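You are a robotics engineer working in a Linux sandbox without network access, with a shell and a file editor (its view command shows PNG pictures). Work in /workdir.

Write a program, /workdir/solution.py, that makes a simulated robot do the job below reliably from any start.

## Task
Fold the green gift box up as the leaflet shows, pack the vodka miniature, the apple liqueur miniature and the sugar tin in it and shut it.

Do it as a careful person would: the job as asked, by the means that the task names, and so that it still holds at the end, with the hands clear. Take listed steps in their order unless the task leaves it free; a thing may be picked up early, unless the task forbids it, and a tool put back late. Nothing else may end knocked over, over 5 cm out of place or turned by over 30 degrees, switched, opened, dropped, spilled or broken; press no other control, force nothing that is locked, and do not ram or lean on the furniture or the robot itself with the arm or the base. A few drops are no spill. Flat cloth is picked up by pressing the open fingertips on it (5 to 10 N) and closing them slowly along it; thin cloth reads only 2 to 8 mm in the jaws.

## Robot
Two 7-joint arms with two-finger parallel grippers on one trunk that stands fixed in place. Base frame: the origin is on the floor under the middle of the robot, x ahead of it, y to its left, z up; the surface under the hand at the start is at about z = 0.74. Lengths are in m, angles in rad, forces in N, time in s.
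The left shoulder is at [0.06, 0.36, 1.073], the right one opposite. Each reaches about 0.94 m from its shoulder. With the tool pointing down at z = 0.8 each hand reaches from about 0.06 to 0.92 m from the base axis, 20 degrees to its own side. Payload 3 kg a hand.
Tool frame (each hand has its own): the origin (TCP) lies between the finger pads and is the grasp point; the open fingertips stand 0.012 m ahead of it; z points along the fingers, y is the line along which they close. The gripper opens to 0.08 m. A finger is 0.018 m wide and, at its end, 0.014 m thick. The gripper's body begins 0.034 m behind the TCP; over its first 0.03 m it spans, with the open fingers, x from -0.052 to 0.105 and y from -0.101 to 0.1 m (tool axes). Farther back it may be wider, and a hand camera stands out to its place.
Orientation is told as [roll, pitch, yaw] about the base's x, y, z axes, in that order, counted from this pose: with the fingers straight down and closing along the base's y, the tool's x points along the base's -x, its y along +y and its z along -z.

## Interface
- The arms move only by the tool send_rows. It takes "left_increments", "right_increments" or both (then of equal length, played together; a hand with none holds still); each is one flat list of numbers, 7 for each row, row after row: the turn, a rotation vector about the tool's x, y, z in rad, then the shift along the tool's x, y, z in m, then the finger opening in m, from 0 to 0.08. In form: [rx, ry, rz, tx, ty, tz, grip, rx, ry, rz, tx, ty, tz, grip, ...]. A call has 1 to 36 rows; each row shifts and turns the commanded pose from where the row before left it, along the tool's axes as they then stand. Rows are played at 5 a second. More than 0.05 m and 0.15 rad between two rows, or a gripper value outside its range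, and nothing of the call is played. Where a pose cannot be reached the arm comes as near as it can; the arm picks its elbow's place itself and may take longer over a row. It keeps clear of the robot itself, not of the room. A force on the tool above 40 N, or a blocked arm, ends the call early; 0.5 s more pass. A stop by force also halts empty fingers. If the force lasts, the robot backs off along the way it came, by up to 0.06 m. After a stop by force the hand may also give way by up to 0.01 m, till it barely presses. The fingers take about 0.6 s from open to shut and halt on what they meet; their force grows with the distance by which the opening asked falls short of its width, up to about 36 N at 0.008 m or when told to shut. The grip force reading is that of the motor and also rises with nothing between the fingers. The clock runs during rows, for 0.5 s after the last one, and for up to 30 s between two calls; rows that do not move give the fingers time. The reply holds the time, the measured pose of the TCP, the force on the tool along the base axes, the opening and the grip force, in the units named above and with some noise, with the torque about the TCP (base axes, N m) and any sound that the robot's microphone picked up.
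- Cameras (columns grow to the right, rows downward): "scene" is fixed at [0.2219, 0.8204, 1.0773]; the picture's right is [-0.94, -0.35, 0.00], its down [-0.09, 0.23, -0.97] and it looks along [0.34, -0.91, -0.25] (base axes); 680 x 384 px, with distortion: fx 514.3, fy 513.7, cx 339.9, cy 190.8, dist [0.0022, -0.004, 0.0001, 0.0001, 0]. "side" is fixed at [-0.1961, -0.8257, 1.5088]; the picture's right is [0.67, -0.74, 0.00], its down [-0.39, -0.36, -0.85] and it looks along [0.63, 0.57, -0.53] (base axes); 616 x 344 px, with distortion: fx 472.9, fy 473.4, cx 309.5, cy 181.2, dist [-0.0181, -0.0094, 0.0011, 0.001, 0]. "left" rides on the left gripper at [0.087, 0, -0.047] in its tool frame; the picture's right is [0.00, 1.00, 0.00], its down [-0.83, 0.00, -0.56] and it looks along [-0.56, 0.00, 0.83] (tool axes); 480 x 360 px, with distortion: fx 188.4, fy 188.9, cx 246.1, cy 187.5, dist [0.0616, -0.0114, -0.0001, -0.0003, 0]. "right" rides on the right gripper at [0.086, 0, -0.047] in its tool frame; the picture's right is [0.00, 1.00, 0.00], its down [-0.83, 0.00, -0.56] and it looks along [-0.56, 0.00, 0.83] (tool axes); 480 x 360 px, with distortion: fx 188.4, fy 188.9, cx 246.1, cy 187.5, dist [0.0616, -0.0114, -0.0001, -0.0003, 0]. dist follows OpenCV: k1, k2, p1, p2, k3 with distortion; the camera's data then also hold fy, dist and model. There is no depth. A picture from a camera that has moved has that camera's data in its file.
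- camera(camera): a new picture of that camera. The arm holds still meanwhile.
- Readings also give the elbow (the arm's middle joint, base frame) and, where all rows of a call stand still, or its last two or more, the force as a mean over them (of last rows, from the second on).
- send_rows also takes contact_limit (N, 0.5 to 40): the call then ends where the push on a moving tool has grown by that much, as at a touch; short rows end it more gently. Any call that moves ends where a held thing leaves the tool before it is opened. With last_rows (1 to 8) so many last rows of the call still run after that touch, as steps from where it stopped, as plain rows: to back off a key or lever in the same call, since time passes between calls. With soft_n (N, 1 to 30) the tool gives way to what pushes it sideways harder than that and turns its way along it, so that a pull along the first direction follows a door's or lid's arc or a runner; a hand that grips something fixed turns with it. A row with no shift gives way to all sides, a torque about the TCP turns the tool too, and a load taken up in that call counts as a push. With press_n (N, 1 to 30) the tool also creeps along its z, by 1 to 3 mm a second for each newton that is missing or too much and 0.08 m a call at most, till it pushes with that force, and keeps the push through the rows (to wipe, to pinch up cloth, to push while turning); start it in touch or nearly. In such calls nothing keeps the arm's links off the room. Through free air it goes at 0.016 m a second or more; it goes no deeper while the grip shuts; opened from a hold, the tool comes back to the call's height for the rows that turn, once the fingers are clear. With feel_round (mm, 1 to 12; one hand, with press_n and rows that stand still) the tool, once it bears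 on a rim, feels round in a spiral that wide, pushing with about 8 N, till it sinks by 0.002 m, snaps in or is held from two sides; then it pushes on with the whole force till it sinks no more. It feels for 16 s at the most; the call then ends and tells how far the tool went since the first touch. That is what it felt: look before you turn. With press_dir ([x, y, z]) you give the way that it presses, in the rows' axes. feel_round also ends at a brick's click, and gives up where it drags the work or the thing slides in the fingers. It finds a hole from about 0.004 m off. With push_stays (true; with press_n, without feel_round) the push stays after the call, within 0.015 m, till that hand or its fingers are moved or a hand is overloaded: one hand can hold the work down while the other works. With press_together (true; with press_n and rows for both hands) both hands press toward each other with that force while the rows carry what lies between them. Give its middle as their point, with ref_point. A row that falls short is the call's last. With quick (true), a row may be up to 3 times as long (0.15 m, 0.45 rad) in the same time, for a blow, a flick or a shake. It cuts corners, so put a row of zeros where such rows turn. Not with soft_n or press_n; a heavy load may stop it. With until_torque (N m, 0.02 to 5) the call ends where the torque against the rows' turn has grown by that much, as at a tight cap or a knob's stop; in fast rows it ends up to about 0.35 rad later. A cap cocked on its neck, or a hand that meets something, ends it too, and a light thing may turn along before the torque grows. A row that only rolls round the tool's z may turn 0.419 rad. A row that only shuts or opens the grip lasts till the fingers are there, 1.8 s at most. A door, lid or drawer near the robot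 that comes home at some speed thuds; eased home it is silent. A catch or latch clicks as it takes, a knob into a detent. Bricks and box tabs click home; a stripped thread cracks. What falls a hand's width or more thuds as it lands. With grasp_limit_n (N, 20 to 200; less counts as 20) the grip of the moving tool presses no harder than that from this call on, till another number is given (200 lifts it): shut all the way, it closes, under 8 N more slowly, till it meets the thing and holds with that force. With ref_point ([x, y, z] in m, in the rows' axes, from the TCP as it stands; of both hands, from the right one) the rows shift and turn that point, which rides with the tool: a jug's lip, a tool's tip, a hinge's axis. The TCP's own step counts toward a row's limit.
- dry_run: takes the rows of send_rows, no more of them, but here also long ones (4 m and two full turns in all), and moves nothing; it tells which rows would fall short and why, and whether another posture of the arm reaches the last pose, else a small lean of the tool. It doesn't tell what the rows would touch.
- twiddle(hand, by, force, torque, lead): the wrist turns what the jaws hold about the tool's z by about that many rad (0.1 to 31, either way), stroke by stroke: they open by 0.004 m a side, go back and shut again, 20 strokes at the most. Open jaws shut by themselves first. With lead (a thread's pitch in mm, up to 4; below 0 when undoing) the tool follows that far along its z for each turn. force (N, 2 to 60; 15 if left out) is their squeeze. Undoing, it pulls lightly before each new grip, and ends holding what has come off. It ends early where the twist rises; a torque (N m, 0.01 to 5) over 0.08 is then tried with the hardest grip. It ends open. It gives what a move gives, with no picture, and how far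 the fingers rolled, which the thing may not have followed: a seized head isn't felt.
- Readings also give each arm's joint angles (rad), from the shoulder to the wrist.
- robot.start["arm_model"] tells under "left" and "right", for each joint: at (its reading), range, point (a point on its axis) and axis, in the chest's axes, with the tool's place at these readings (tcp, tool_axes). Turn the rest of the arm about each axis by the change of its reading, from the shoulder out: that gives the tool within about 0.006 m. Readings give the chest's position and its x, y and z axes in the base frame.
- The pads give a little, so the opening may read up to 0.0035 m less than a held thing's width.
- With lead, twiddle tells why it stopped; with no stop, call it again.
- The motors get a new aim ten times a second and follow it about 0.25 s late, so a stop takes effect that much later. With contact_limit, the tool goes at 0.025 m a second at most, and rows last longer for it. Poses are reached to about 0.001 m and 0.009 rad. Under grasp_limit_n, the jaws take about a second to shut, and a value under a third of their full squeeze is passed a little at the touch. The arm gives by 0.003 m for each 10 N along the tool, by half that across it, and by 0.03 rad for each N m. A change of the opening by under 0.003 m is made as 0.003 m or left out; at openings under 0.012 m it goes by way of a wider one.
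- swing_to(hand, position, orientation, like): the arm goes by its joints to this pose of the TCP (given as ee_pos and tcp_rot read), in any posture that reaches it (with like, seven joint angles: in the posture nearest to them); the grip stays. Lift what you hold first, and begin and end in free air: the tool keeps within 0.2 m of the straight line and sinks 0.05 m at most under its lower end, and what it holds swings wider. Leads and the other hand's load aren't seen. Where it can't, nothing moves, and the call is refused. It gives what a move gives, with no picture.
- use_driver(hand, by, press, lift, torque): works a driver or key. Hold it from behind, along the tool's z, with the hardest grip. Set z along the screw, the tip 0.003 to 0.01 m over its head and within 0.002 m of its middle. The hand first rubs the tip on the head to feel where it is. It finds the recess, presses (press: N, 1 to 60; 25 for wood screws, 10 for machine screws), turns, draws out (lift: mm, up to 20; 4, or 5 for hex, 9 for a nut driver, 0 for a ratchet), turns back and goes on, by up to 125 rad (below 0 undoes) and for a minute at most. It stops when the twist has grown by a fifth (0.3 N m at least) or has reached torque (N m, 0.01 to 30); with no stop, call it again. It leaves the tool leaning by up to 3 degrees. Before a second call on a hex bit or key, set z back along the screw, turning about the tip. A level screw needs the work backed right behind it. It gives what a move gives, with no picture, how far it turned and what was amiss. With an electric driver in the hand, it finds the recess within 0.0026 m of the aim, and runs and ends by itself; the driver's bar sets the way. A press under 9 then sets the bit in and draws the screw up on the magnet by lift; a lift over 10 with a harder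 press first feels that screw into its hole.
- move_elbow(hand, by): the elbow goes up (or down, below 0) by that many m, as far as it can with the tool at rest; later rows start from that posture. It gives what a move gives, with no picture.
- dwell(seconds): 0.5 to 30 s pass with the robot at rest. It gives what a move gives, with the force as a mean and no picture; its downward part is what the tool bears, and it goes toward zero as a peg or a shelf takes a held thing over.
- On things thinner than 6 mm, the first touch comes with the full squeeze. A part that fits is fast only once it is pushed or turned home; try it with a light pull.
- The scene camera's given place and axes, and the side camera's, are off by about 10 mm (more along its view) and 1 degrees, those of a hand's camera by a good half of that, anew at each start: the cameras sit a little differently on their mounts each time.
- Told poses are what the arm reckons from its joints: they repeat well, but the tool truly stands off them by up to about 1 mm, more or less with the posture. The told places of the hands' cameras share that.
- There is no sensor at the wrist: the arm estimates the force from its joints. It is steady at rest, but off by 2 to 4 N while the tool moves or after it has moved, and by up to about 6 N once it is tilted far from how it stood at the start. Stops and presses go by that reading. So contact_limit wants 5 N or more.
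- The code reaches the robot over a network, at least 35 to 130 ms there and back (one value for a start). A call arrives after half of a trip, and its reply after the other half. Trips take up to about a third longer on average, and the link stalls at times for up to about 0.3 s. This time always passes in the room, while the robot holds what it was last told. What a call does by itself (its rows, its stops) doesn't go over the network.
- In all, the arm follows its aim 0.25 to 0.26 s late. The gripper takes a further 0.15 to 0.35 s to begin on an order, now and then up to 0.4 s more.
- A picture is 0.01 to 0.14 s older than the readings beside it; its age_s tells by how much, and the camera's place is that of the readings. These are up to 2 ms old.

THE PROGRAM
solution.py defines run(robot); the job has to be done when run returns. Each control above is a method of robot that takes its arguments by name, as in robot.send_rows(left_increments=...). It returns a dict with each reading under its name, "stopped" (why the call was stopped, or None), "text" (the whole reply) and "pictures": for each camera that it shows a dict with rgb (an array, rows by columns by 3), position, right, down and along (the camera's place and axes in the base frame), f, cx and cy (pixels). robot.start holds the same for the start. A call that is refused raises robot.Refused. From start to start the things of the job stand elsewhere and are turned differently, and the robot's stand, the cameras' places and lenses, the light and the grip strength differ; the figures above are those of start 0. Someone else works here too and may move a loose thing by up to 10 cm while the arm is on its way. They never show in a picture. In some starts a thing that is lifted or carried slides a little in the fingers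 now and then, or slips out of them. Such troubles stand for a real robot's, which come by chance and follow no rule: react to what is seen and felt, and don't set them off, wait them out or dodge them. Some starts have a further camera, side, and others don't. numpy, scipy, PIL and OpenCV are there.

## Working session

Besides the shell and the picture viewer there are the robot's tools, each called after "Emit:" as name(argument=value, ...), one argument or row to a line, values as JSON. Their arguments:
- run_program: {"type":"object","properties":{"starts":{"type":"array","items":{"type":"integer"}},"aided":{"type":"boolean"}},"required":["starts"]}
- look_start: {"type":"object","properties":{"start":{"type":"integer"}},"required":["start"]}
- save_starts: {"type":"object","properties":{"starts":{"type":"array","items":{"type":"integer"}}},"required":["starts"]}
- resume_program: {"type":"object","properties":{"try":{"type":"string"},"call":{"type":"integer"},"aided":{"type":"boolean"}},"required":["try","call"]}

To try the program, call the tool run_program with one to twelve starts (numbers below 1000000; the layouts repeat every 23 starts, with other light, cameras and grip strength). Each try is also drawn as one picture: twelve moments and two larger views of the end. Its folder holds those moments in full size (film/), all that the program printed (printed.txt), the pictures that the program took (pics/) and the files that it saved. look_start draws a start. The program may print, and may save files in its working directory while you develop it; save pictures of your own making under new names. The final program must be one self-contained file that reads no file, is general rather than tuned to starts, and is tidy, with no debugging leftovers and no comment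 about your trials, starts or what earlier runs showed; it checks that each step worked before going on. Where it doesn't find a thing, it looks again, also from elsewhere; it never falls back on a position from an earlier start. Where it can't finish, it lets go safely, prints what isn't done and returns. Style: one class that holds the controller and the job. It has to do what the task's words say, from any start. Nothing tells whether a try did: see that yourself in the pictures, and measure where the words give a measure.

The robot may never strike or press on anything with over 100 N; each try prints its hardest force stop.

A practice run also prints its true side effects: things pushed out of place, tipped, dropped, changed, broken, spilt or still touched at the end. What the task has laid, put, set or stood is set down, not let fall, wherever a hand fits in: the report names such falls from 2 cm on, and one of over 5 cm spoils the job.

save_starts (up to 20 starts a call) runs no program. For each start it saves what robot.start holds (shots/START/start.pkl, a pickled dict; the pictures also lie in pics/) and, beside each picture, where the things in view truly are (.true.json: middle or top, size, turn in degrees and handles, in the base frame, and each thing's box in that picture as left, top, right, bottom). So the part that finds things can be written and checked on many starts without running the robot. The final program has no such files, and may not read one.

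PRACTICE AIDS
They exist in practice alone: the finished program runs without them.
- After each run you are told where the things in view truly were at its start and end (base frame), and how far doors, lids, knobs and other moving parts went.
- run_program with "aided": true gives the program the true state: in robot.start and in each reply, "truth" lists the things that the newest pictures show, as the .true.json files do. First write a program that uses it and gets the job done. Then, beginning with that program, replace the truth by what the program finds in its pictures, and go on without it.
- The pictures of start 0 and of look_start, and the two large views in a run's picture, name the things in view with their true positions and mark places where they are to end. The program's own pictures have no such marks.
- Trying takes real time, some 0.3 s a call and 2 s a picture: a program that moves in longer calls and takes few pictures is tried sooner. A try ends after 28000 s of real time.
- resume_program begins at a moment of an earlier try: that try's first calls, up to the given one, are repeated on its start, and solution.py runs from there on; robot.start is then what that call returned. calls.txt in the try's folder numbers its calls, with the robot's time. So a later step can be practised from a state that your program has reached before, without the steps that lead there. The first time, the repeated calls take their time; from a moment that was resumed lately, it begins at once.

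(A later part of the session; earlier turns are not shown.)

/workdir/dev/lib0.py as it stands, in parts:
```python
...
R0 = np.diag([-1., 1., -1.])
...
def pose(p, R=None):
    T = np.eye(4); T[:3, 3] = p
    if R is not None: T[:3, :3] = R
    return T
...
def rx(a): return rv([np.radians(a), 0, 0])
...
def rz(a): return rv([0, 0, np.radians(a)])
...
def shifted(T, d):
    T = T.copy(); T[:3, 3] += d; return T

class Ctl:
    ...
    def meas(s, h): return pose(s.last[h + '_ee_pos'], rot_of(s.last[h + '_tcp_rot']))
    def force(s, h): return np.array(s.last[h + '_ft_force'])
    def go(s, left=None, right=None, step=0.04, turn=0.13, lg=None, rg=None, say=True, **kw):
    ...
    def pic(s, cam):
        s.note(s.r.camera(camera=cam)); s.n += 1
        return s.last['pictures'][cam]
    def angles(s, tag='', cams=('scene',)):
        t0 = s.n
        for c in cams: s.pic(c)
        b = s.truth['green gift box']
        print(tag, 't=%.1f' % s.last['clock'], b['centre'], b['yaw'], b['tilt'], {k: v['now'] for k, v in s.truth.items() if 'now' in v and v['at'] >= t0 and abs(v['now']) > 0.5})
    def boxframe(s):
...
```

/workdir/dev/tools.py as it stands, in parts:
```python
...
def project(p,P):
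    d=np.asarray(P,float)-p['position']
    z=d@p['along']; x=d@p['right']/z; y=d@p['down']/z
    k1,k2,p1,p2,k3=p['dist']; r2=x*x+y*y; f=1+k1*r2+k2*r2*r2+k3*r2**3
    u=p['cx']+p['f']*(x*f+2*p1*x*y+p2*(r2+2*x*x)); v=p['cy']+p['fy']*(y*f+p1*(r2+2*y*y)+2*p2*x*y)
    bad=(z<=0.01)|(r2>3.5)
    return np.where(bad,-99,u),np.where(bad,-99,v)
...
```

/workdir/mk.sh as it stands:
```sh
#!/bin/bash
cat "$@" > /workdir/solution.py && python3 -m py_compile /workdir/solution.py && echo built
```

View /workdir/v/top.png

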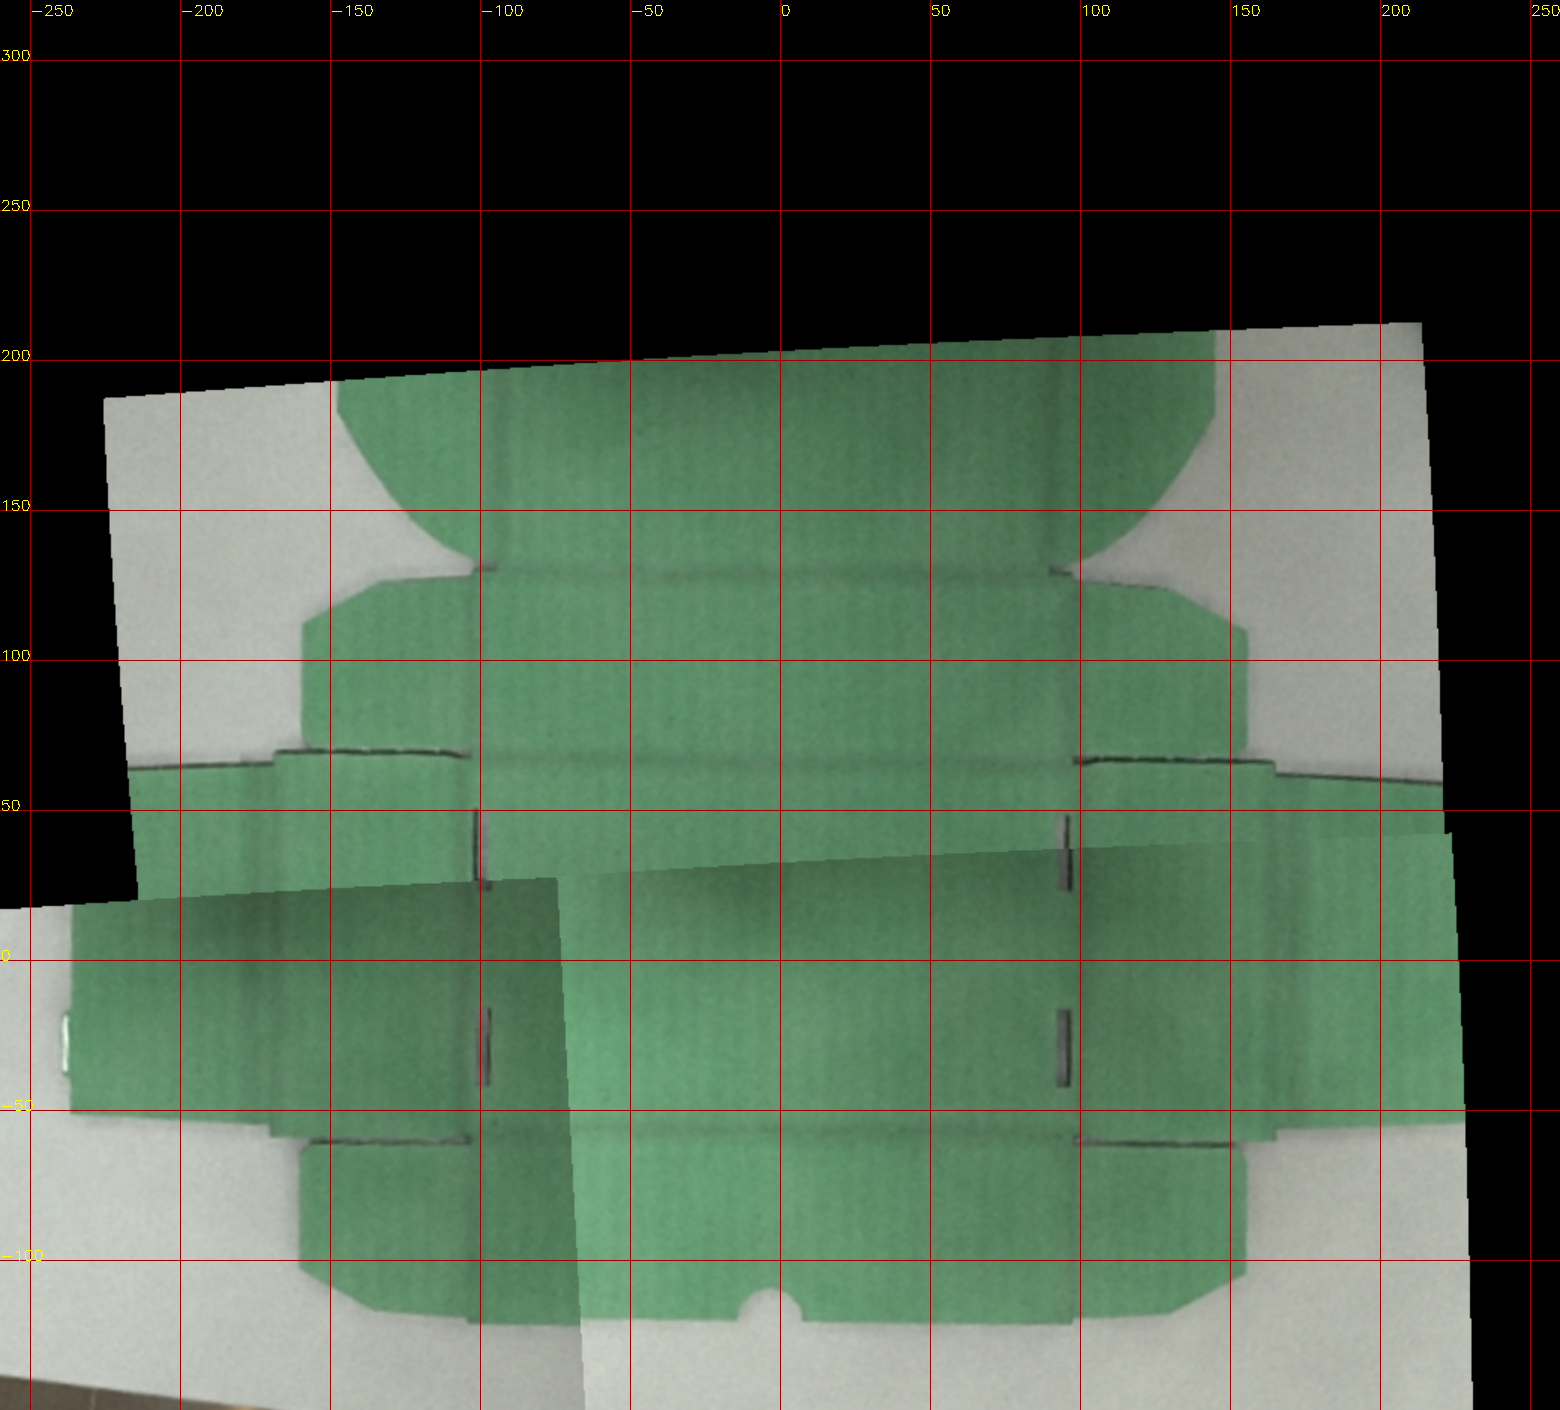

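```bash
cd /workdir && cat > dev/e9.py <<'EOF'
def run(robot):
    c = Ctl(robot)
    c.angles('a'); B = c.boxframe()
    p = robot.start['pictures']['scene']
    o = np.array(p['position']); a = np.array(p['along']); a[2] = 0; a /= np.linalg.norm(a)
    yaw = np.degrees(np.arctan2(a[1], a[0]))
    print(o, a, yaw)
    pos = o + 0.52 * a; pos[2] = o[2] - 0.20
    c.go(left=pose(pos, rz(yaw + 90) @ R0), lg=0.08); c.pic('scene')
    c.go(left=pose(pos, rz(yaw) @ R0), lg=0.03); c.pic('scene')
    c.go(left=pose(pos, rz(yaw + 180) @ R0), lg=0.0); c.pic('scene')
    RD = rz(90) @ R0
    def P(x, y, z, R, pt=(0, 0, 12)):
        return B @ pose(np.array([x, y, z]) / 1e3 - R @ (np.array(pt) / 1e3), R)
    c.go(left=[P(-40, -10, 150, RD), P(-40, -10, 6, RD)], right=P(270, 0, 100, RD), lg=0.08, rg=0.0)
    c.go(left=[c.cmd['left']] * 8, press_n=20, push_stays=True)
    c.angles('held')
    pickle.dump(B, open('B.pkl', 'wb')); print(B)
EOF
./mk.sh dev/lib0.py dev/e9.py; python3 - <<'EOF'
import json,glob
for s in range(23):
    t=json.load(open(glob.glob(f'/workdir/shots/{s}/pics/*scene.true.json')[0]))['things']
    d={x['name']:x for x in t}
    import pickle
    p=pickle.load(open(f'/workdir/shots/{s}/start.pkl','rb'))['pictures']['scene']
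    b=d.get('green gift box')
    print(s,b and (b['centre'][:2],b['yaw']),[d[k]['centre'][:2] if k in d else None for k in('vodka miniature','apple liqueur miniature','sugar tin')],[round(v,2) for v in p['position']])
EOF
```

```text
built
0 ([0.609, 0.087], 177.0) [[0.418, -0.301], [0.411, -0.168], [0.715, 0.314]] [np.float64(0.22), np.float64(0.82), np.float64(1.08)]
1 ([0.481, 0.028], -110.0) [[0.439, -0.273], [0.665, -0.228], [0.6, 0.35]] [np.float64(0.19), np.float64(-0.81), np.float64(1.07)]
2 ([0.47, 0.023], -105.0) [[0.373, -0.278], [0.631, -0.281], [0.729, 0.198]] [np.float64(0.38), np.float64(-0.93), np.float64(1.07)]
3 ([0.383, -0.113], -93.0) [[0.303, -0.418], [0.514, -0.389], [0.583, 0.087]] [np.float64(0.11), np.float64(0.93), np.float64(1.39)]
4 ([0.407, 0.105], -87.0) [[0.429, -0.182], [0.607, -0.109], [0.519, 0.509]] [np.float64(0.12), np.float64(0.98), np.float64(1.11)]
5 ([0.471, 0.147], -79.0) [[0.66, -0.153], [0.69, -0.038], [0.605, 0.422]] [np.float64(0.21), np.float64(0.84), np.float64(1.15)]
6 ([0.564, -0.011], -76.0) [[0.47, -0.333], [0.737, -0.268], [0.526, 0.3]] [np.float64(0.09), np.float64(-0.76), np.float64(1.11)]
7 ([0.503, 0.148], -110.0) [[0.533, -0.243], [0.635, -0.138], [0.699, 0.362]] [np.float64(0.02), np.float64(0.71), np.float64(1.19)]
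8 ([0.449, 0.073], -112.0) [[0.423, -0.274], [0.623, -0.238], [0.699, 0.236]] [np.float64(0.51), np.float64(1.18), np.float64(1.1)]
9 ([0.415, 0.116], -86.0) [[0.359, -0.191], [0.572, -0.144], [0.734, 0.337]] [np.float64(0.2), np.float64(-0.73), np.float64(1.07)]
10 ([0.568, 0.02], -27.0) [[0.467, -0.19], [0.612, -0.195], [0.572, 0.376]] [np.float64(0.01), np.float64(0.8), np.float64(1.06)]
11 ([0.403, 0.173], -111.0) [[0.317, -0.129], [0.438, -0.104], [0.524, 0.457]] [np.float64(0.25), np.float64(0.98), np.float64(1.12)]
12 ([0.398, -0.053], -109.0) [[0.39, -0.344], [0.567, -0.289], [0.635, 0.282]] [np.float64(0.24), np.float64(0.75), np.float64(1.25)]
13 ([0.52, 0.038], -85.0) [[0.398, -0.221], [0.674, -0.24], [0.62, 0.308]] [np.float64(0.56), np.float64(0.85), np.float64(1.24)]
14 ([0.471, -0.009], -106.0) [[0.424, -0.32], [0.605, -0.276], [0.47, 0.304]] [np.float64(0.38), np.float64(-1.25), np.float64(1.29)]
15 ([0.491, 0.072], -87.0) [[0.456, -0.221], [0.648, -0.145], [0.75, 0.375]] [np.float64(0.13), np.float64(0.82), np.float64(1.21)]
16 ([0.479, 0.112], -75.0) [[0.741, -0.074], [0.506, -0.212], [0.622, 0.403]] [np.float64(0.24), np.float64(-0.68), np.float64(1.06)]
17 ([0.382, 0.106], -65.0) [[0.371, -0.211], [0.575, -0.121], [0.7, 0.385]] [np.float64(0.27), np.float64(-0.77), np.float64(1.2)]
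18 ([0.527, 0.011], -107.0) [[0.395, -0.251], [0.617, -0.219], [0.645, 0.323]] [np.float64(0.22), np.float64(-0.83), np.float64(1.11)]
19 ([0.466, 0.109], -51.0) [[0.515, -0.16], [0.651, -0.108], [0.596, 0.414]] [np.float64(0.59), np.float64(-0.79), np.float64(1.06)]
20 ([0.554, -0.059], 70.0) [[0.599, -0.337], [0.338, -0.18], [0.75, 0.105]] [np.float64(0.24), np.float64(-0.82), np.float64(1.05)]
21 ([0.533, -0.091], -124.0) [[0.319, -0.316], [0.455, -0.368], [0.716, 0.215]] [np.float64(0.18), np.float64(-0.93), np.float64(1.12)]
22 ([0.477, 0.067], -93.0) [[0.439, -0.247], [0.673, -0.192], [0.775, 0.191]] [np.float64(0.16), np.float64(-0.69), np.float64(1.16)]
```

```bash
cd /workdir && python3 - <<'EOF'
s=open('dev/e9.py').read()
s=s.replace("    pos = o + 0.52 * a; pos[2] = o[2] - 0.20\n","    pos = np.array([0.46, 0.38, 0.97]); d = pos - o; yaw = np.degrees(np.arctan2(d[1], d[0]))\n")
s=s.replace("rz(yaw + 180) @ R0), lg=0.0); c.pic('scene')","rz(yaw + 45) @ R0), lg=0.0); c.pic('scene')")
s=s.replace("c.pic('scene')","pickle.dump((c.pic('scene'), c.meas('left'), c.last['left_grip_width'], c.last['left_joint angles']), open('h%d.pkl' % c.n, 'wb'))")
open('dev/e9.py','w').write(s)
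EOF
./mk.sh dev/lib0.py dev/e9.py
```

```text
built
```

Emit:
run_program(
  starts=[15],
  aided=true,
)

```text
start 15: the program ran to its end; ended at 18 s after 10 calls; force stops 0; side effects: gift box is still touched; picture: runs/026_start15/film.png
truly, at the start (base frame, m): green gift box middle [0.491, 0.072, 0.741], turned -87.0 degrees; vodka miniature middle [0.456, -0.221, 0.75], turned -141.0 degrees; green gift box inside top [0.495, 0.072, 0.743], turned -87.0 degrees; apple liqueur miniature middle [0.648, -0.145, 0.75], turned 180.0 degrees; sugar tin middle [0.75, 0.375, 0.749], turned 60.0 degrees; green gift box left wall top middle [0.481, 0.241, 0.741], turned to 0.0 degrees (shut 90.0, open 0.0); green gift box left inner wall middle [0.478, 0.275, 0.741], turned to 0.0 degrees (shut 90.0, open 0.0); green gift box left outer wall middle [0.483, 0.206, 0.741], turned to 0.0 degrees (shut 90.0, open 0.0); green gift box left front ear middle [0.392, 0.193, 0.741], turned to -0.0 degrees (shut 90.0, open 0.0); green gift box left back ear middle [0.575, 0.204, 0.741], turned to 0.0 degrees (shut 90.0, open 0.0); green gift box right inner wall middle [0.503, -0.132, 0.741], turned to 0.0 degrees (shut 90.0, open 0.0); green gift box right wall top middle [0.501, -0.098, 0.741], turned to 0.0 degrees (shut 90.0, open 0.0); green gift box right back ear middle [0.59, -0.05, 0.741], turned to 0.0 degrees (shut 90.0, open 0.0); green gift box right outer wall middle [0.499, -0.063, 0.741], turned to 0.0 degrees (shut 90.0, open 0.0); green gift box left lid wing middle [0.669, 0.198, 0.741], turned to 0.0 degrees (shut 90.0, open 0.0); green gift box front wall middle [0.398, 0.066, 0.741], turned to 0.0 degrees (shut 90.0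, open 0.0)
truly, at the end (base frame, m): green gift box middle [0.491, 0.072, 0.741], turned -87.0 degrees; vodka miniature middle [0.456, -0.221, 0.75], turned -141.0 degrees; green gift box inside top [0.495, 0.072, 0.743], turned -87.0 degrees; apple liqueur miniature middle [0.648, -0.145, 0.75], turned 180.0 degrees; sugar tin middle [0.75, 0.375, 0.749], turned 60.0 degrees; green gift box front wall middle [0.398, 0.066, 0.742], turned to 0.0 degrees (shut 90.0, open 0.0); green gift box left outer wall middle [0.483, 0.206, 0.742], turned to 0.0 degrees (shut 90.0, open 0.0); green gift box back wall middle [0.584, 0.077, 0.741], turned to 0.0 degrees (shut 90.0, open 0.0); green gift box left front ear middle [0.392, 0.193, 0.742], turned to 0.0 degrees (shut 90.0, open 0.0); green gift box right inner wall middle [0.503, -0.132, 0.742], turned to -0.0 degrees (shut 90.0, open 0.0); green gift box left wall top middle [0.481, 0.241, 0.742], turned to -0.0 degrees (shut 90.0, open 0.0); green gift box left back ear middle [0.575, 0.204, 0.742], turned to 0.0 degrees (shut 90.0, open 0.0); green gift box right wall top middle [0.501, -0.098, 0.742], turned to -0.0 degrees (shut 90.0, open 0.0); green gift box left inner wall middle [0.479, 0.275, 0.742], turned to -0.0 degrees (shut 90.0, open 0.0); green gift box right outer wall middle [0.499, -0.063, 0.742], turned to 0.0 degrees (shut 90.0, open 0.0); green gift box right front ear middle [0.407, -0.061, 0.742], turned to 0.0 degrees (shut 90.0, open 0.0)
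truly, parts that move: green gift box left wall top turns from 90 (shut) to 0 (open) degrees: 0 at the start, 0 to 0 on the way, -0 at the end; green gift box left inner wall turns from 90 (shut) to 0 (open) degrees: 0 at the start, 0 to 0 on the way, -0 at the end; green gift box left outer wall turns from 90 (shut) to 0 (open) degrees: 0 at the start, 0 to 0 on the way, 0 at the end; green gift box left front ear turns from 90 (shut) to 0 (open) degrees: -0 at the start, -0 to -0 on the way, 0 at the end; green gift box left back ear turns from 90 (shut) to 0 (open) degrees: 0 at the start, 0 to 0 on the way, 0 at the end; green gift box right inner wall turns from 90 (shut) to 0 (open) degrees: 0 at the start, 0 to 0 on the way, -0 at the end; green gift box right wall top turns from 90 (shut) to 0 (open) degrees: 0 at the start, 0 to 0 on the way, -0 at the end; green gift box right back ear turns from 90 (shut) to 0 (open) degrees: 0 at the start, 0 to 0 on the way, 0 at the end
a t=0.0 [0.491, 0.072, 0.741] -87.0 0 {}
[0.1311 0.8203 1.2094] [ 0.4845 -0.8748  0.    ] -61.01987280354791
#2 t=3.1 real=2.5 rows=12 | l err=[-0.6 -0.5  0.1] a=0.3 F=[ 0.7  0.9 -1.1] w=0.08 
#4 t=7.8 real=5.2 rows=20 | l err=[-0.1 -0.8  0.1] a=0.3 F=[ 1.8  0.5 -0.8] w=0.0298 
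#6 t=11.1 real=3.8 rows=13 | l err=[-0.3  0.2  0.4] a=0.2 F=[ 0.9  1.8 -1.9] w=0.0 
#8 t=15.4 real=3.7 rows=18 | l err=[-0.1 -0.4 -0.1] a=0.2 F=[1.7 1.4 0.3] w=0.08 | r err=[0.1 0.4 0.6] a=0.2 F=[ 0.  -0.8  1.2] w=0.0 
#9 t=17.6 real=4.5 rows=8 | l err=[ 0.2 -0.2 -3.1] a=0.2 F=[-3.8  5.9 20.8] w=0.0798 
held t=17.6 [0.491, 0.072, 0.741] -87.0 0 {}
[[ 0.0604  0.9982  0.      0.491 ]
 [-0.9982  0.0604 -0.      0.072 ]
 [-0.      0.      1.      0.74  ]
 [ 0.      0.      0.      1.    ]]
```

```bash
cd /workdir && ls runs/026_start15 && cat > dev/rect_hand.py <<'EOF'
import pickle,glob,cv2,numpy as np,sys
sys.path.insert(0,'dev'); from tools import *
ims=[]
for f,ax in zip(sorted(glob.glob('runs/026_start15/h*.pkl'))[:2],(1,0)):
    p,T,w,q=pickle.load(open(f,'rb'))
    p={k:(np.array(v) if isinstance(v,list) else v) for k,v in p.items()}
    S=2.6
    u,v=np.meshgrid(np.arange(-150,150,1/S),np.arange(-330,40,1/S))
    P=T[:3,3]+(u[...,None]*T[:3,ax]+v[...,None]*T[:3,2])/1e3
    a,b=project(p,P)
    im=cv2.remap(p['rgb'][...,::-1].copy(),a.astype('f4'),b.astype('f4'),cv2.INTER_CUBIC)
    for g in range(-150,151,50):
        cv2.line(im,(int((g+150)*S),0),(int((g+150)*S),2000),(0,0,255),1); cv2.putText(im,str(g),(int((g+150)*S)+2,12),0,0.45,(0,255,255))
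    for g in range(-300,41,50):
        cv2.line(im,(0,int((g+330)*S)),(2000,int((g+330)*S)),(0,0,255),1); cv2.putText(im,str(g),(2,int((g+330)*S)-2),0,0.45,(0,255,255))
    ims.append(im); print(T[:3,:3].T@(p['position']-T[:3,3]))
cv2.imwrite('v/m.png',np.hstack(ims))
EOF
python3 dev/rect_hand.py
```

```text
B.pkl
calls.txt
film
film.png
h3.pkl
h5.pkl
h7.pkl
pics
printed.txt
solution.py
[ 0.00135181  0.55010021 -0.2381973 ]
[ 0.55063233  0.00335912 -0.23819297]
```

View /workdir/v/m.png

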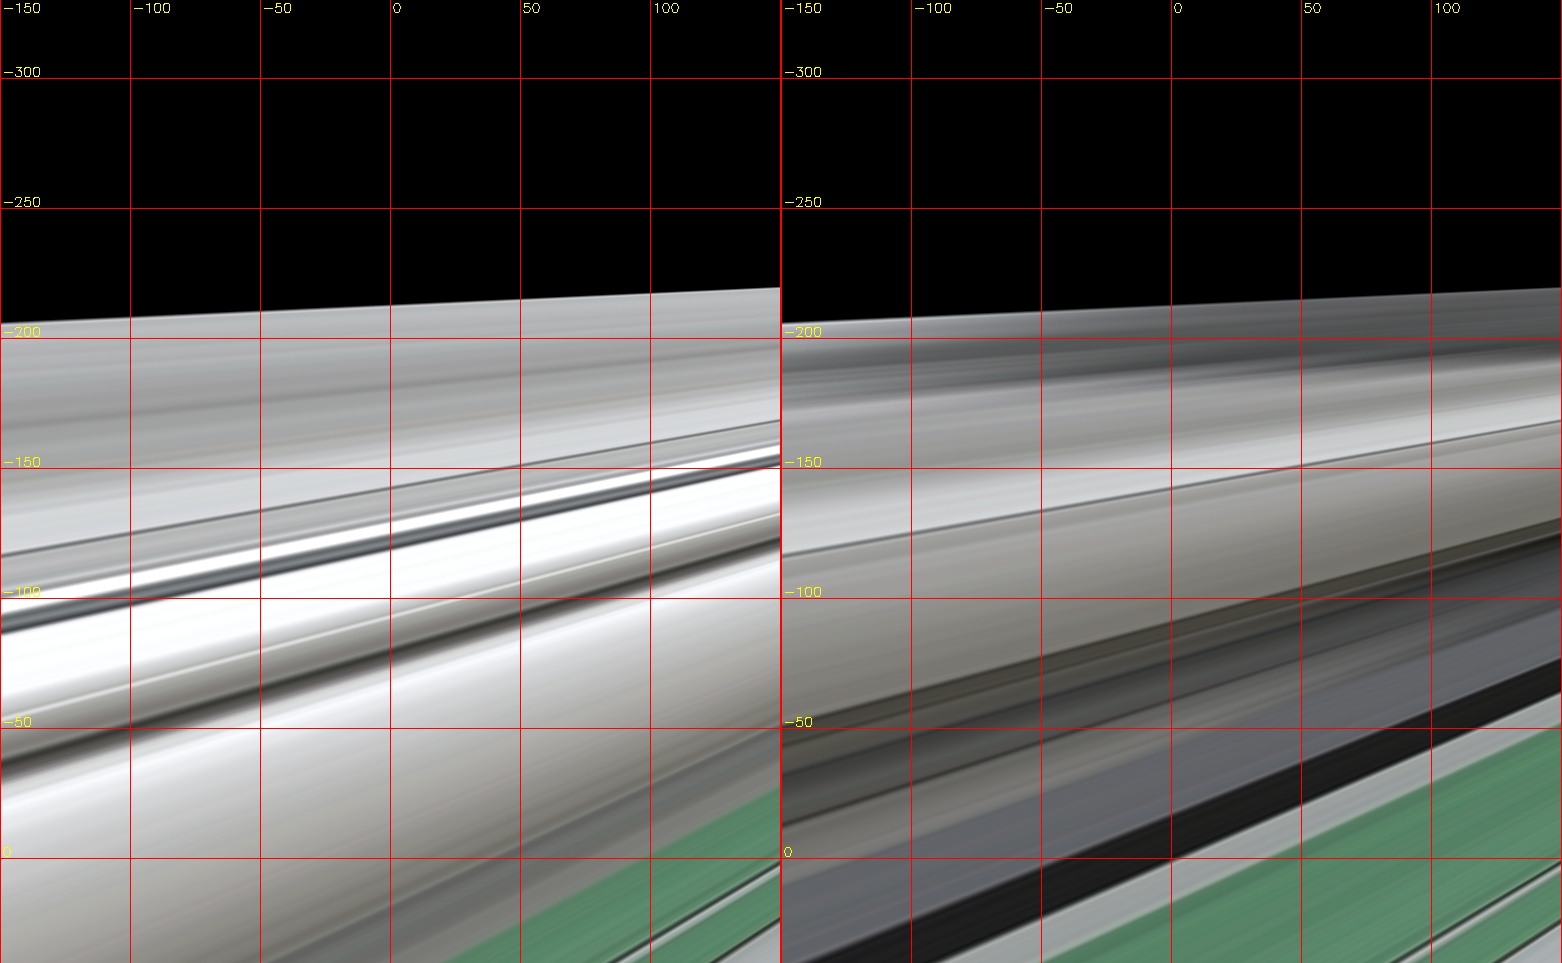

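```bash
cd /workdir && sed -i 's/\[:2\],(1,0))/[:2],(0,1))/; s/np.arange(-330,40/np.arange(-230,40/; s/(g+330)/(g+230)/g; s/range(-300,41,50)/range(-200,41,50)/' dev/rect_hand.py && python3 dev/rect_hand.py
```

```text
[ 0.00135181  0.55010021 -0.2381973 ]
[ 0.55063233  0.00335912 -0.23819297]
```

View /workdir/v/m.png

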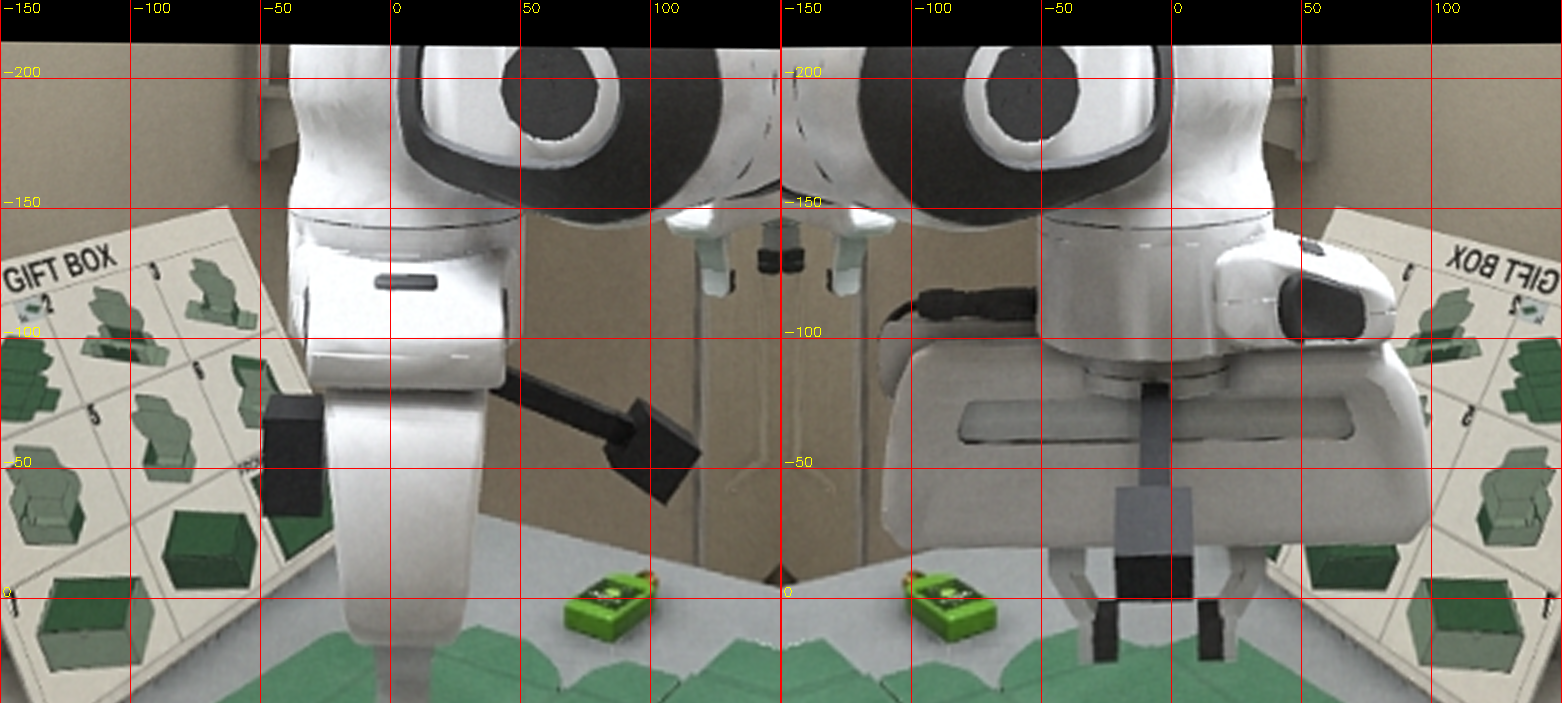

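```bash
cd /workdir
cat > dev/e10.py <<'EOF'
def run(robot):
    c = Ctl(robot); c.grip = {'left': 0.08, 'right': 0.}
    B = pose([0.491, 0.072, 0.74], rz(-86.6))
    RD = rz(90) @ R0
    def P(x, y, z, R, pt=(0, 0, 12)):
        return B @ pose(np.array([x, y, z]) / 1e3 - R @ (np.array(pt) / 1e3), R)
    def rep(tag):
        M = np.linalg.inv(B) @ c.meas('right')
        c.angles(f"{tag} tip={np.round((M[:3,3]+M[:3,2]*.012)*1e3,1)} FR={np.round(B[:3,:3].T@c.force('right'),1)} FL={np.round(B[:3,:3].T@c.force('left'),1)}")
    c.go(right=P(275, 0, 4, RD), say=0); rep('above')
    c.go(right=[c.cmd['right']] * 8, press_n=15, say=0); rep('press')
    for d in (0.02, -0.02):
        c.go(right=shifted(c.cmd['right'], B[:3, :3] @ [d, 0, 0]), step=0.002, press_n=15, say=0); rep('drag')
    for pre in (2, 4):
        c.go(right=P(270, 0, 5, RD), say=0)
        c.go(right=[P(240, 0, 3, RD, (0, 14, 12)), P(238, 0, 0.6, RD, (0, 14, 12))], say=0); rep('down')
        c.go(right=P(234 - pre, 0, 0.6, RD, (0, 14, 12)), step=0.002, say=0); rep('pre')
        for a0, a1 in ((0, 2), (2, 5), (5, 10), (10, 20)):
            c.go(right=[P(103.4 + (130.6 - pre) * np.cos(t), 0, 0.6 + (130.6 - pre) * np.sin(t), RD, (0, 14, 12)) for t in np.radians(np.linspace(a0, a1, 4)[1:])], step=0.004, say=0); rep(f'lift {a1}')
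        c.go(right=shifted(c.cmd['right'], B[:3, :3] @ [0.03, 0, 0]), say=0); rep('off')
        if c.truth['right inner wall']['centre'][2] > 0.744: break
EOF
./mk.sh dev/lib0.py dev/e10.py
```

```text
built
```

Emit:
resume_program(
  try="026_start15",
  call=10,
  aided=true,
)

```text
start 15: the program crashed; ended at 35 s after 17 calls; force stops 1, the hardest at 40 N; side effects: gift box is still touched; picture: runs/027_start15/film.png
truly, at the start (base frame, m): green gift box middle [0.491, 0.072, 0.741], turned -87.0 degrees; vodka miniature middle [0.456, -0.221, 0.75], turned -141.0 degrees; green gift box inside top [0.495, 0.072, 0.743], turned -87.0 degrees; apple liqueur miniature middle [0.648, -0.145, 0.75], turned 180.0 degrees; sugar tin middle [0.75, 0.375, 0.749], turned 60.0 degrees; green gift box left wall top middle [0.481, 0.241, 0.741], turned to 0.0 degrees (shut 90.0, open 0.0); green gift box left inner wall middle [0.478, 0.275, 0.741], turned to 0.0 degrees (shut 90.0, open 0.0); green gift box left outer wall middle [0.483, 0.206, 0.741], turned to 0.0 degrees (shut 90.0, open 0.0); green gift box left front ear middle [0.392, 0.193, 0.741], turned to -0.0 degrees (shut 90.0, open 0.0); green gift box left back ear middle [0.575, 0.204, 0.741], turned to 0.0 degrees (shut 90.0, open 0.0); green gift box right inner wall middle [0.503, -0.132, 0.741], turned to 0.0 degrees (shut 90.0, open 0.0); green gift box right wall top middle [0.501, -0.098, 0.741], turned to 0.0 degrees (shut 90.0, open 0.0); green gift box right back ear middle [0.59, -0.05, 0.741], turned to 0.0 degrees (shut 90.0, open 0.0); green gift box right outer wall middle [0.499, -0.063, 0.741], turned to 0.0 degrees (shut 90.0, open 0.0); green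 gift box left lid wing middle [0.669, 0.198, 0.741], turned to 0.0 degrees (shut 90.0, open 0.0); green gift box front wall middle [0.398, 0.066, 0.741], turned to 0.0 degrees (shut 90.0, open 0.0)
truly, at the end (base frame, m): green gift box middle [0.491, 0.075, 0.742], turned -87.0 degrees; vodka miniature middle [0.456, -0.221, 0.75], turned -141.0 degrees; green gift box inside top [0.495, 0.075, 0.743], turned -87.0 degrees; apple liqueur miniature middle [0.648, -0.145, 0.75], turned 180.0 degrees; sugar tin middle [0.75, 0.375, 0.749], turned 60.0 degrees; green gift box right inner wall middle [0.503, -0.129, 0.742], turned to 0.0 degrees (shut 90.0, open 0.0); green gift box right wall top middle [0.501, -0.095, 0.742], turned to 0.1 degrees (shut 90.0, open 0.0); green gift box front wall middle [0.398, 0.07, 0.742], turned to 0.1 degrees (shut 90.0, open 0.0); green gift box left outer wall middle [0.483, 0.21, 0.742], turned to 0.0 degrees (shut 90.0, open 0.0); green gift box back wall middle [0.584, 0.08, 0.742], turned to -0.0 degrees (shut 90.0, open 0.0); green gift box right outer wall middle [0.499, -0.06, 0.742], turned to 0.5 degrees (shut 90.0, open 0.0); green gift box left front ear middle [0.392, 0.197, 0.742], turned to 0.0 degrees (shut 90.0, open 0.0); green gift box left wall top middle [0.481, 0.245, 0.742], turned to 0.0 degrees (shut 90.0, open 0.0); green gift box left back ear middle [0.575, 0.207, 0.742], turned to 0.0 degrees (shut 90.0, open 0.0); green gift box right back ear middle [0.59, -0.047, 0.742], turned to 0.0 degrees (shut 90.0, open 0.0); green gift box right front ear middle [0.407, -0.057, 0.742], turned to 0.0 degrees (shut 90.0, open 0.0)
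truly, parts that move: green gift box left wall top turns from 90 (shut) to 0 (open) degrees: 0 at the start, 0 to 0 on the way, 0 at the end; green gift box left inner wall turns from 90 (shut) to 0 (open) degrees: 0 at the start, 0 to 0 on the way, -0 at the end; green gift box left outer wall turns from 90 (shut) to 0 (open) degrees: 0 at the start, 0 to 0 on the way, 0 at the end; green gift box left front ear turns from 90 (shut) to 0 (open) degrees: -0 at the start, -0 to -0 on the way, 0 at the end; green gift box left back ear turns from 90 (shut) to 0 (open) degrees: 0 at the start, 0 to 0 on the way, 0 at the end; green gift box right inner wall turns from 90 (shut) to 0 (open) degrees: 0 at the start, 0 to 0 on the way, 0 at the end; green gift box right wall top turns from 90 (shut) to 0 (open) degrees: 0 at the start, 0 to 0.1 on the way, 0.1 at the end; green gift box right back ear turns from 90 (shut) to 0 (open) degrees: 0 at the start, 0 to 0 on the way, 0 at the end
above tip=[275.3   0.2   4.4] FR=[ 0.4 -1.6  1.5] FL=[-5.8 -3.1 20.4] t=20.1 [0.491, 0.072, 0.741] -87.0 0 {}
press tip=[275.1   0.4   0.5] FR=[-0.7 -7.8 16.1] FL=[-5.7 -2.5 20.2] t=22.4 [0.491, 0.072, 0.741] -87.0 0 {}
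drag tip=[288.5   0.7   0.6] FR=[-14.5  -5.2  16.4] FL=[-5.2 -2.2 19.9] t=25.1 [0.491, 0.071, 0.741] -87.0 0 {}
drag tip=[279.1   0.8   0.4] FR=[ 9.8 -3.2 13. ] FL=[-5.5 -2.3 19.9] t=27.9 [0.491, 0.071, 0.741] -87.0 0 {}
down tip=[252.1  -0.6   0.6] FR=[13.7 -4.1 14.1] FL=[-5.9 -2.3 20.3] t=31.2 [0.491, 0.071, 0.741] -87.0 0 {}
pre tip=[247.5  -0.6   0.5] FR=[15.4 -3.3 15.3] FL=[-6.  -2.2 20. ] t=32.5 [0.491, 0.071, 0.741] -87.0 0 {}
lift 2 tip=[247.2  -0.6   0.5] FR=[14.3  0.2  5.2] FL=[-6.3 -2.8 20.8] t=33.8 [0.491, 0.071, 0.741] -87.0 0 {}
stopped in row 2 (left hand): the force on the tool passed its limit at 40 N (the readings are from after the stop); the commanded pose is now the measured one
STOP t=34.9 [0.491, 0.075, 0.742] -87.0 0 {}
force
```

```bash
cd /workdir
cat > dev/e10.py <<'EOF'
def run(robot):
    c = Ctl(robot); c.grip = {'left': 0.08, 'right': 0.}
    B = pose([0.491, 0.072, 0.74], rz(-86.6))
    RD = rz(90) @ R0
    def P(x, y, z, R, pt=(0, 0, 12)):
        return B @ pose(np.array([x, y, z]) / 1e3 - R @ (np.array(pt) / 1e3), R)
    def rep(tag):
        M = np.linalg.inv(B) @ c.meas('right')
        c.angles(f"{tag} tip={np.round((M[:3,3]+M[:3,2]*.012)*1e3,1)} w={c.last['right_grip_width']} g={c.last['right_gripper_force']} FR={np.round(B[:3,:3].T@c.force('right'),1)} FL={np.round(B[:3,:3].T@c.force('left'),1)}")
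    pt = (0, 15 + 14, 12); z0 = 1.0
    for pre in (3, 6):
        c.go(right=[P(245, 0, 30, RD, pt), P(240, 0, 4, RD, pt), P(238, 0, z0, RD, pt)], rg=0.03, say=0); rep('down')
        for x in (235, 234, 233, 234 - pre):
            c.go(right=P(x, 0, z0, RD, pt), step=0.002, say=0); rep(f'pre {x}')
        for a0, a1 in ((0, 2), (2, 5), (5, 10), (10, 20), (20, 30)):
            c.go(right=[P(103.4 + (130.6 - pre) * np.cos(t), 0, z0 + (130.6 - pre) * np.sin(t), RD, pt) for t in np.radians(np.linspace(a0, a1, 4)[1:])], step=0.004, say=0); rep(f'lift {a1}')
        c.go(right=shifted(c.cmd['right'], B[:3, :3] @ [0.03, 0, 0]), say=0); rep('off')
        if c.truth['right inner wall']['centre'][2] > 0.744: break
EOF
./mk.sh dev/lib0.py dev/e10.py
```

```text
built
```

Emit:
resume_program(
  try="026_start15",
  call=10,
  aided=true,
)

```text
start 15: the program crashed; ended at 42 s after 32 calls; force stops 1, the hardest at 50 N; side effects: gift box is still touched; picture: runs/028_start15/film.png
truly, at the start (base frame, m): green gift box middle [0.491, 0.072, 0.741], turned -87.0 degrees; vodka miniature middle [0.456, -0.221, 0.75], turned -141.0 degrees; green gift box inside top [0.495, 0.072, 0.743], turned -87.0 degrees; apple liqueur miniature middle [0.648, -0.145, 0.75], turned 180.0 degrees; sugar tin middle [0.75, 0.375, 0.749], turned 60.0 degrees; green gift box left wall top middle [0.481, 0.241, 0.741], turned to 0.0 degrees (shut 90.0, open 0.0); green gift box left inner wall middle [0.478, 0.275, 0.741], turned to 0.0 degrees (shut 90.0, open 0.0); green gift box left outer wall middle [0.483, 0.206, 0.741], turned to 0.0 degrees (shut 90.0, open 0.0); green gift box left front ear middle [0.392, 0.193, 0.741], turned to -0.0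 degrees (shut 90.0, open 0.0); green gift box left back ear middle [0.575, 0.204, 0.741], turned to 0.0 degrees (shut 90.0, open 0.0); green gift box right inner wall middle [0.503, -0.132, 0.741], turned to 0.0 degrees (shut 90.0, open 0.0); green gift box right wall top middle [0.501, -0.098, 0.741], turned to 0.0 degrees (shut 90.0, open 0.0); green gift box right back ear middle [0.59, -0.05, 0.741], turned to 0.0 degrees (shut 90.0, open 0.0); green gift box right outer wall middle [0.499, -0.063, 0.741], turned to 0.0 degrees (shut 90.0, open 0.0); green gift box left lid wing middle [0.669, 0.198, 0.741], turned to 0.0 degrees (shut 90.0, open 0.0); green gift box front wall middle [0.398, 0.066, 0.741], turned to 0.0 degrees (shut 90.0, open 0.0)
truly, at the end (base frame, m): green gift box middle [0.491, 0.078, 0.741], turned -87.0 degrees; vodka miniature middle [0.456, -0.221, 0.75], turned -141.0 degrees; green gift box inside top [0.495, 0.078, 0.743], turned -87.0 degrees; apple liqueur miniature middle [0.648, -0.145, 0.75], turned 180.0 degrees; sugar tin middle [0.75, 0.375, 0.749], turned 60.0 degrees; green gift box right inner wall middle [0.503, -0.126, 0.744], turned to -0.2 degrees (shut 90.0, open 0.0); green gift box front wall middle [0.399, 0.072, 0.742], turned to 0.0 degrees (shut 90.0, open 0.0); green gift box right wall top middle [0.501, -0.092, 0.743], turned to -0.4 degrees (shut 90.0, open 0.0); green gift box left outer wall middle [0.484, 0.213, 0.742], turned to 0.0 degrees (shut 90.0, open 0.0); green gift box back wall middle [0.584, 0.083, 0.741], turned to -0.0 degrees (shut 90.0, open 0.0); green gift box left front ear middle [0.393, 0.2, 0.742], turned to 0.0 degrees (shut 90.0, open 0.0); green gift box right outer wall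 middle [0.499, -0.057, 0.742], turned to 1.6 degrees (shut 90.0, open 0.0); green gift box left wall top middle [0.482, 0.247, 0.742], turned to 0.0 degrees (shut 90.0, open 0.0); green gift box left back ear middle [0.576, 0.21, 0.742], turned to 0.0 degrees (shut 90.0, open 0.0); green gift box right back ear middle [0.59, -0.044, 0.742], turned to 0.0 degrees (shut 90.0, open 0.0); green gift box right front ear middle [0.407, -0.055, 0.742], turned to 0.0 degrees (shut 90.0, open 0.0)
truly, parts that move: green gift box left wall top turns from 90 (shut) to 0 (open) degrees: 0 at the start, 0 to 0 on the way, 0 at the end; green gift box left inner wall turns from 90 (shut) to 0 (open) degrees: 0 at the start, 0 to 0 on the way, -0 at the end; green gift box left outer wall turns from 90 (shut) to 0 (open) degrees: 0 at the start, 0 to 0 on the way, 0 at the end; green gift box left front ear turns from 90 (shut) to 0 (open) degrees: -0 at the start, -0 to -0 on the way, 0 at the end; green gift box left back ear turns from 90 (shut) to 0 (open) degrees: 0 at the start, 0 to 0 on the way, 0 at the end; green gift box right inner wall turns from 90 (shut) to 0 (open) degrees: 0 at the start, -0.2 to 13 on the way, -0.2 at the end; green gift box right wall top turns from 90 (shut) to 0 (open) degrees: 0 at the start, -0.4 to 14 on the way, -0.4 at the end; green gift box right back ear turns from 90 (shut) to 0 (open) degrees: 0 at the start, 0 to 0 on the way, 0 at the end
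 0.6] FL=[-6.2 -3.6 21.3] t=20.5 [0.491, 0.072, 0.741] -87.0 0 {}
pre 235 tip=[264.4  -0.1   0.9] w=0.03 g=0.0 FR=[ 0.1 -1.1  0.8] FL=[-6.1 -3.2 20.9] t=21.6 [0.491, 0.072, 0.741] -87.0 0 {}
pre 234 tip=[263.5   0.3   1. ] w=0.0298 g=0.0 FR=[ 1.9 -2.   2.3] FL=[-5.8 -3.3 20.8] t=22.5 [0.491, 0.072, 0.741] -87.0 0 {}
pre 233 tip=[263.2   0.3   0.9] w=0.0294 g=0.0 FR=[ 4.2 -3.2  4. ] FL=[-6.  -3.1 20.6] t=23.4 [0.491, 0.072, 0.741] -87.0 0 {}
pre 231 tip=[262.9   0.3   0.9] w=0.029 g=0.1 FR=[ 6.8 -2.1  4.6] FL=[-5.8 -3.  20.4] t=24.3 [0.491, 0.072, 0.741] -87.0 0 {}
lift 2 tip=[263.    0.1   4.7] w=0.0291 g=0.0 FR=[5.2 0.4 0.2] FL=[-6.3 -3.1 20.7] t=25.6 [0.491, 0.072, 0.741] -87.0 0 {'right wall top': 0.6, 'right outer wall': 1.1}
lift 5 tip=[262.1  -0.   11.7] w=0.0291 g=0.0 FR=[ 4.9 -1.4  0.7] FL=[-6.3 -3.2 21.1] t=26.9 [0.491, 0.072, 0.741] -87.0 0 {'right inner wall': 2.0, 'right wall top': 2.3, 'right outer wall': 2.6}
lift 10 tip=[260.3   0.2  22.6] w=0.029 g=0.1 FR=[6.7 0.  1. ] FL=[-6.2 -2.8 20.4] t=28.6 [0.491, 0.072, 0.741] -87.0 0 {'right inner wall': 5.8, 'right wall top': 6.1, 'right outer wall': 3.8}
lift 20 tip=[253.7   0.1  44.4] w=0.0293 g=0.1 FR=[ 5.3 -0.2  2.2] FL=[-6.1 -2.8 20.8] t=30.8 [0.491, 0.072, 0.741] -87.0 0 {'right inner wall': 10.2, 'right wall top': 10.7, 'right outer wall': 9.4}
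lift 30 tip=[243.5   0.1  64.2] w=0.0295 g=0.0 FR=[3.7 0.3 2. ] FL=[-5.9 -2.9 20.5] t=32.9 [0.491, 0.072, 0.741] -87.0 0 {'right inner wall': 13.0, 'right wall top': 14.0, 'right outer wall': 16.2}
off tip=[272.5   0.1  64.5] w=0.03 g=0.0 FR=[ 0.6 -0.8  1.2] FL=[-5.9 -2.7 20.7] t=34.8 [0.491, 0.072, 0.741] -87.0 0 {'right outer wall': 1.6}
down tip=[266.9   0.1   0.6] w=0.03 g=0.2 FR=[ 1.  -0.8  1.5] FL=[-6.1 -2.9 20.9] t=37.3 [0.491, 0.071, 0.741] -87.0 0 {'right outer wall': 1.6}
pre 235 tip=[263.9   0.4   0.3] w=0.03 g=0.0 FR=[-0.2 -1.4  1.2] FL=[-6.  -2.9 21. ] t=38.5 [0.491, 0.071, 0.741] -87.0 0 {'right outer wall': 1.6}
pre 234 tip=[263.4   0.3   0.6] w=0.0296 g=0.0 FR=[ 2.7 -1.2  0.6] FL=[-6.  -2.8 20.7] t=39.4 [0.491, 0.071, 0.741] -87.0 0 {'right outer wall': 1.6}
pre 233 tip=[263.2   0.3   0.6] w=0.0294 g=0.1 FR=[ 3.9 -1.4  0.6] FL=[-6.  -2.5 20.7] t=40.3 [0.491, 0.071, 0.741] -87.0 0 {'right outer wall': 1.6}
stopped in row 3 (left hand): the force on the tool passed its limit at 50 N (the readings are from after the stop); the commanded pose is now the measured one
STOP t=41.9 [0.491, 0.078, 0.742] -87.0 0 {'right outer wall': 1.6}
force
```

```bash
cd /workdir
cat > dev/e11.py <<'EOF'
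def run(robot):
    c = Ctl(robot)
    c.angles('a', ('scene', 'left', 'right')); B = c.boxframe()
    RD = rz(90) @ R0
    def P(x, y, z, R, pt=(0, 0, 12)):
        return B @ pose(np.array([x, y, z]) / 1e3 - R @ (np.array(pt) / 1e3), R)
    def rep(tag):
        M = np.linalg.inv(B) @ c.meas('right')
        c.angles(f"{tag} z={(M[2,3]+M[2,2]*.012)*1e3:.1f} FR={np.round(B[:3,:3].T@c.force('right'),1)}", ('right',))
    pt = (-9, 0, 12); X = 35
    c.go(left=[P(-200, 100, 200, R0)], lg=0.08, say=0)
    c.go(left=[P(-20, 100, 100, R0), P(-20, 100, 6, R0)], right=[P(X, -135, 100, RD, pt), P(X, -130, 4, RD, pt)], rg=0.0, say=0)
    c.go(left=[c.cmd['left']] * 7, press_n=16, push_stays=True, say=0)
    print('card top', (c.meas('left')[2, 3] - 0.752) * 1e3)
    c.go(right=[P(X, -127, 1.0, RD, pt)], say=0)
    c.go(right=[P(X, -124.3 + 2.3, 1.0, RD, pt)], step=0.002, say=0); rep('pre')
    def arc(a):
        t = np.radians(a); pre = np.interp(a, [0, 30, 60], [2.3, 2.0, 1.0]); lag = np.interp(a, [0, 40, 80], [0.5, 1.5, 7])
        R = rx(np.interp(a, [50, 100], [0, 15])) @ RD
        return P(X, -61.6 - 62.7 * np.cos(t) - 1.5 * np.sin(t) + pre, 1.5 + 62.7 * np.sin(t) - 1.5 * np.cos(t) * min(1, a / 20) - lag, R, pt)
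    for a0, a1 in ((0, 20), (20, 50), (50, 100)):
        c.go(right=[arc(a) for a in np.linspace(a0, a1, 7)[1:]], step=0.01, say=0); rep(f'{a1}')
    c.go(right=shifted(c.cmd['right'], B[:3, :3] @ [0, -0.07, 0]), say=0); rep('off')
EOF
./mk.sh dev/lib0.py dev/e11.py
```

```text
built
```

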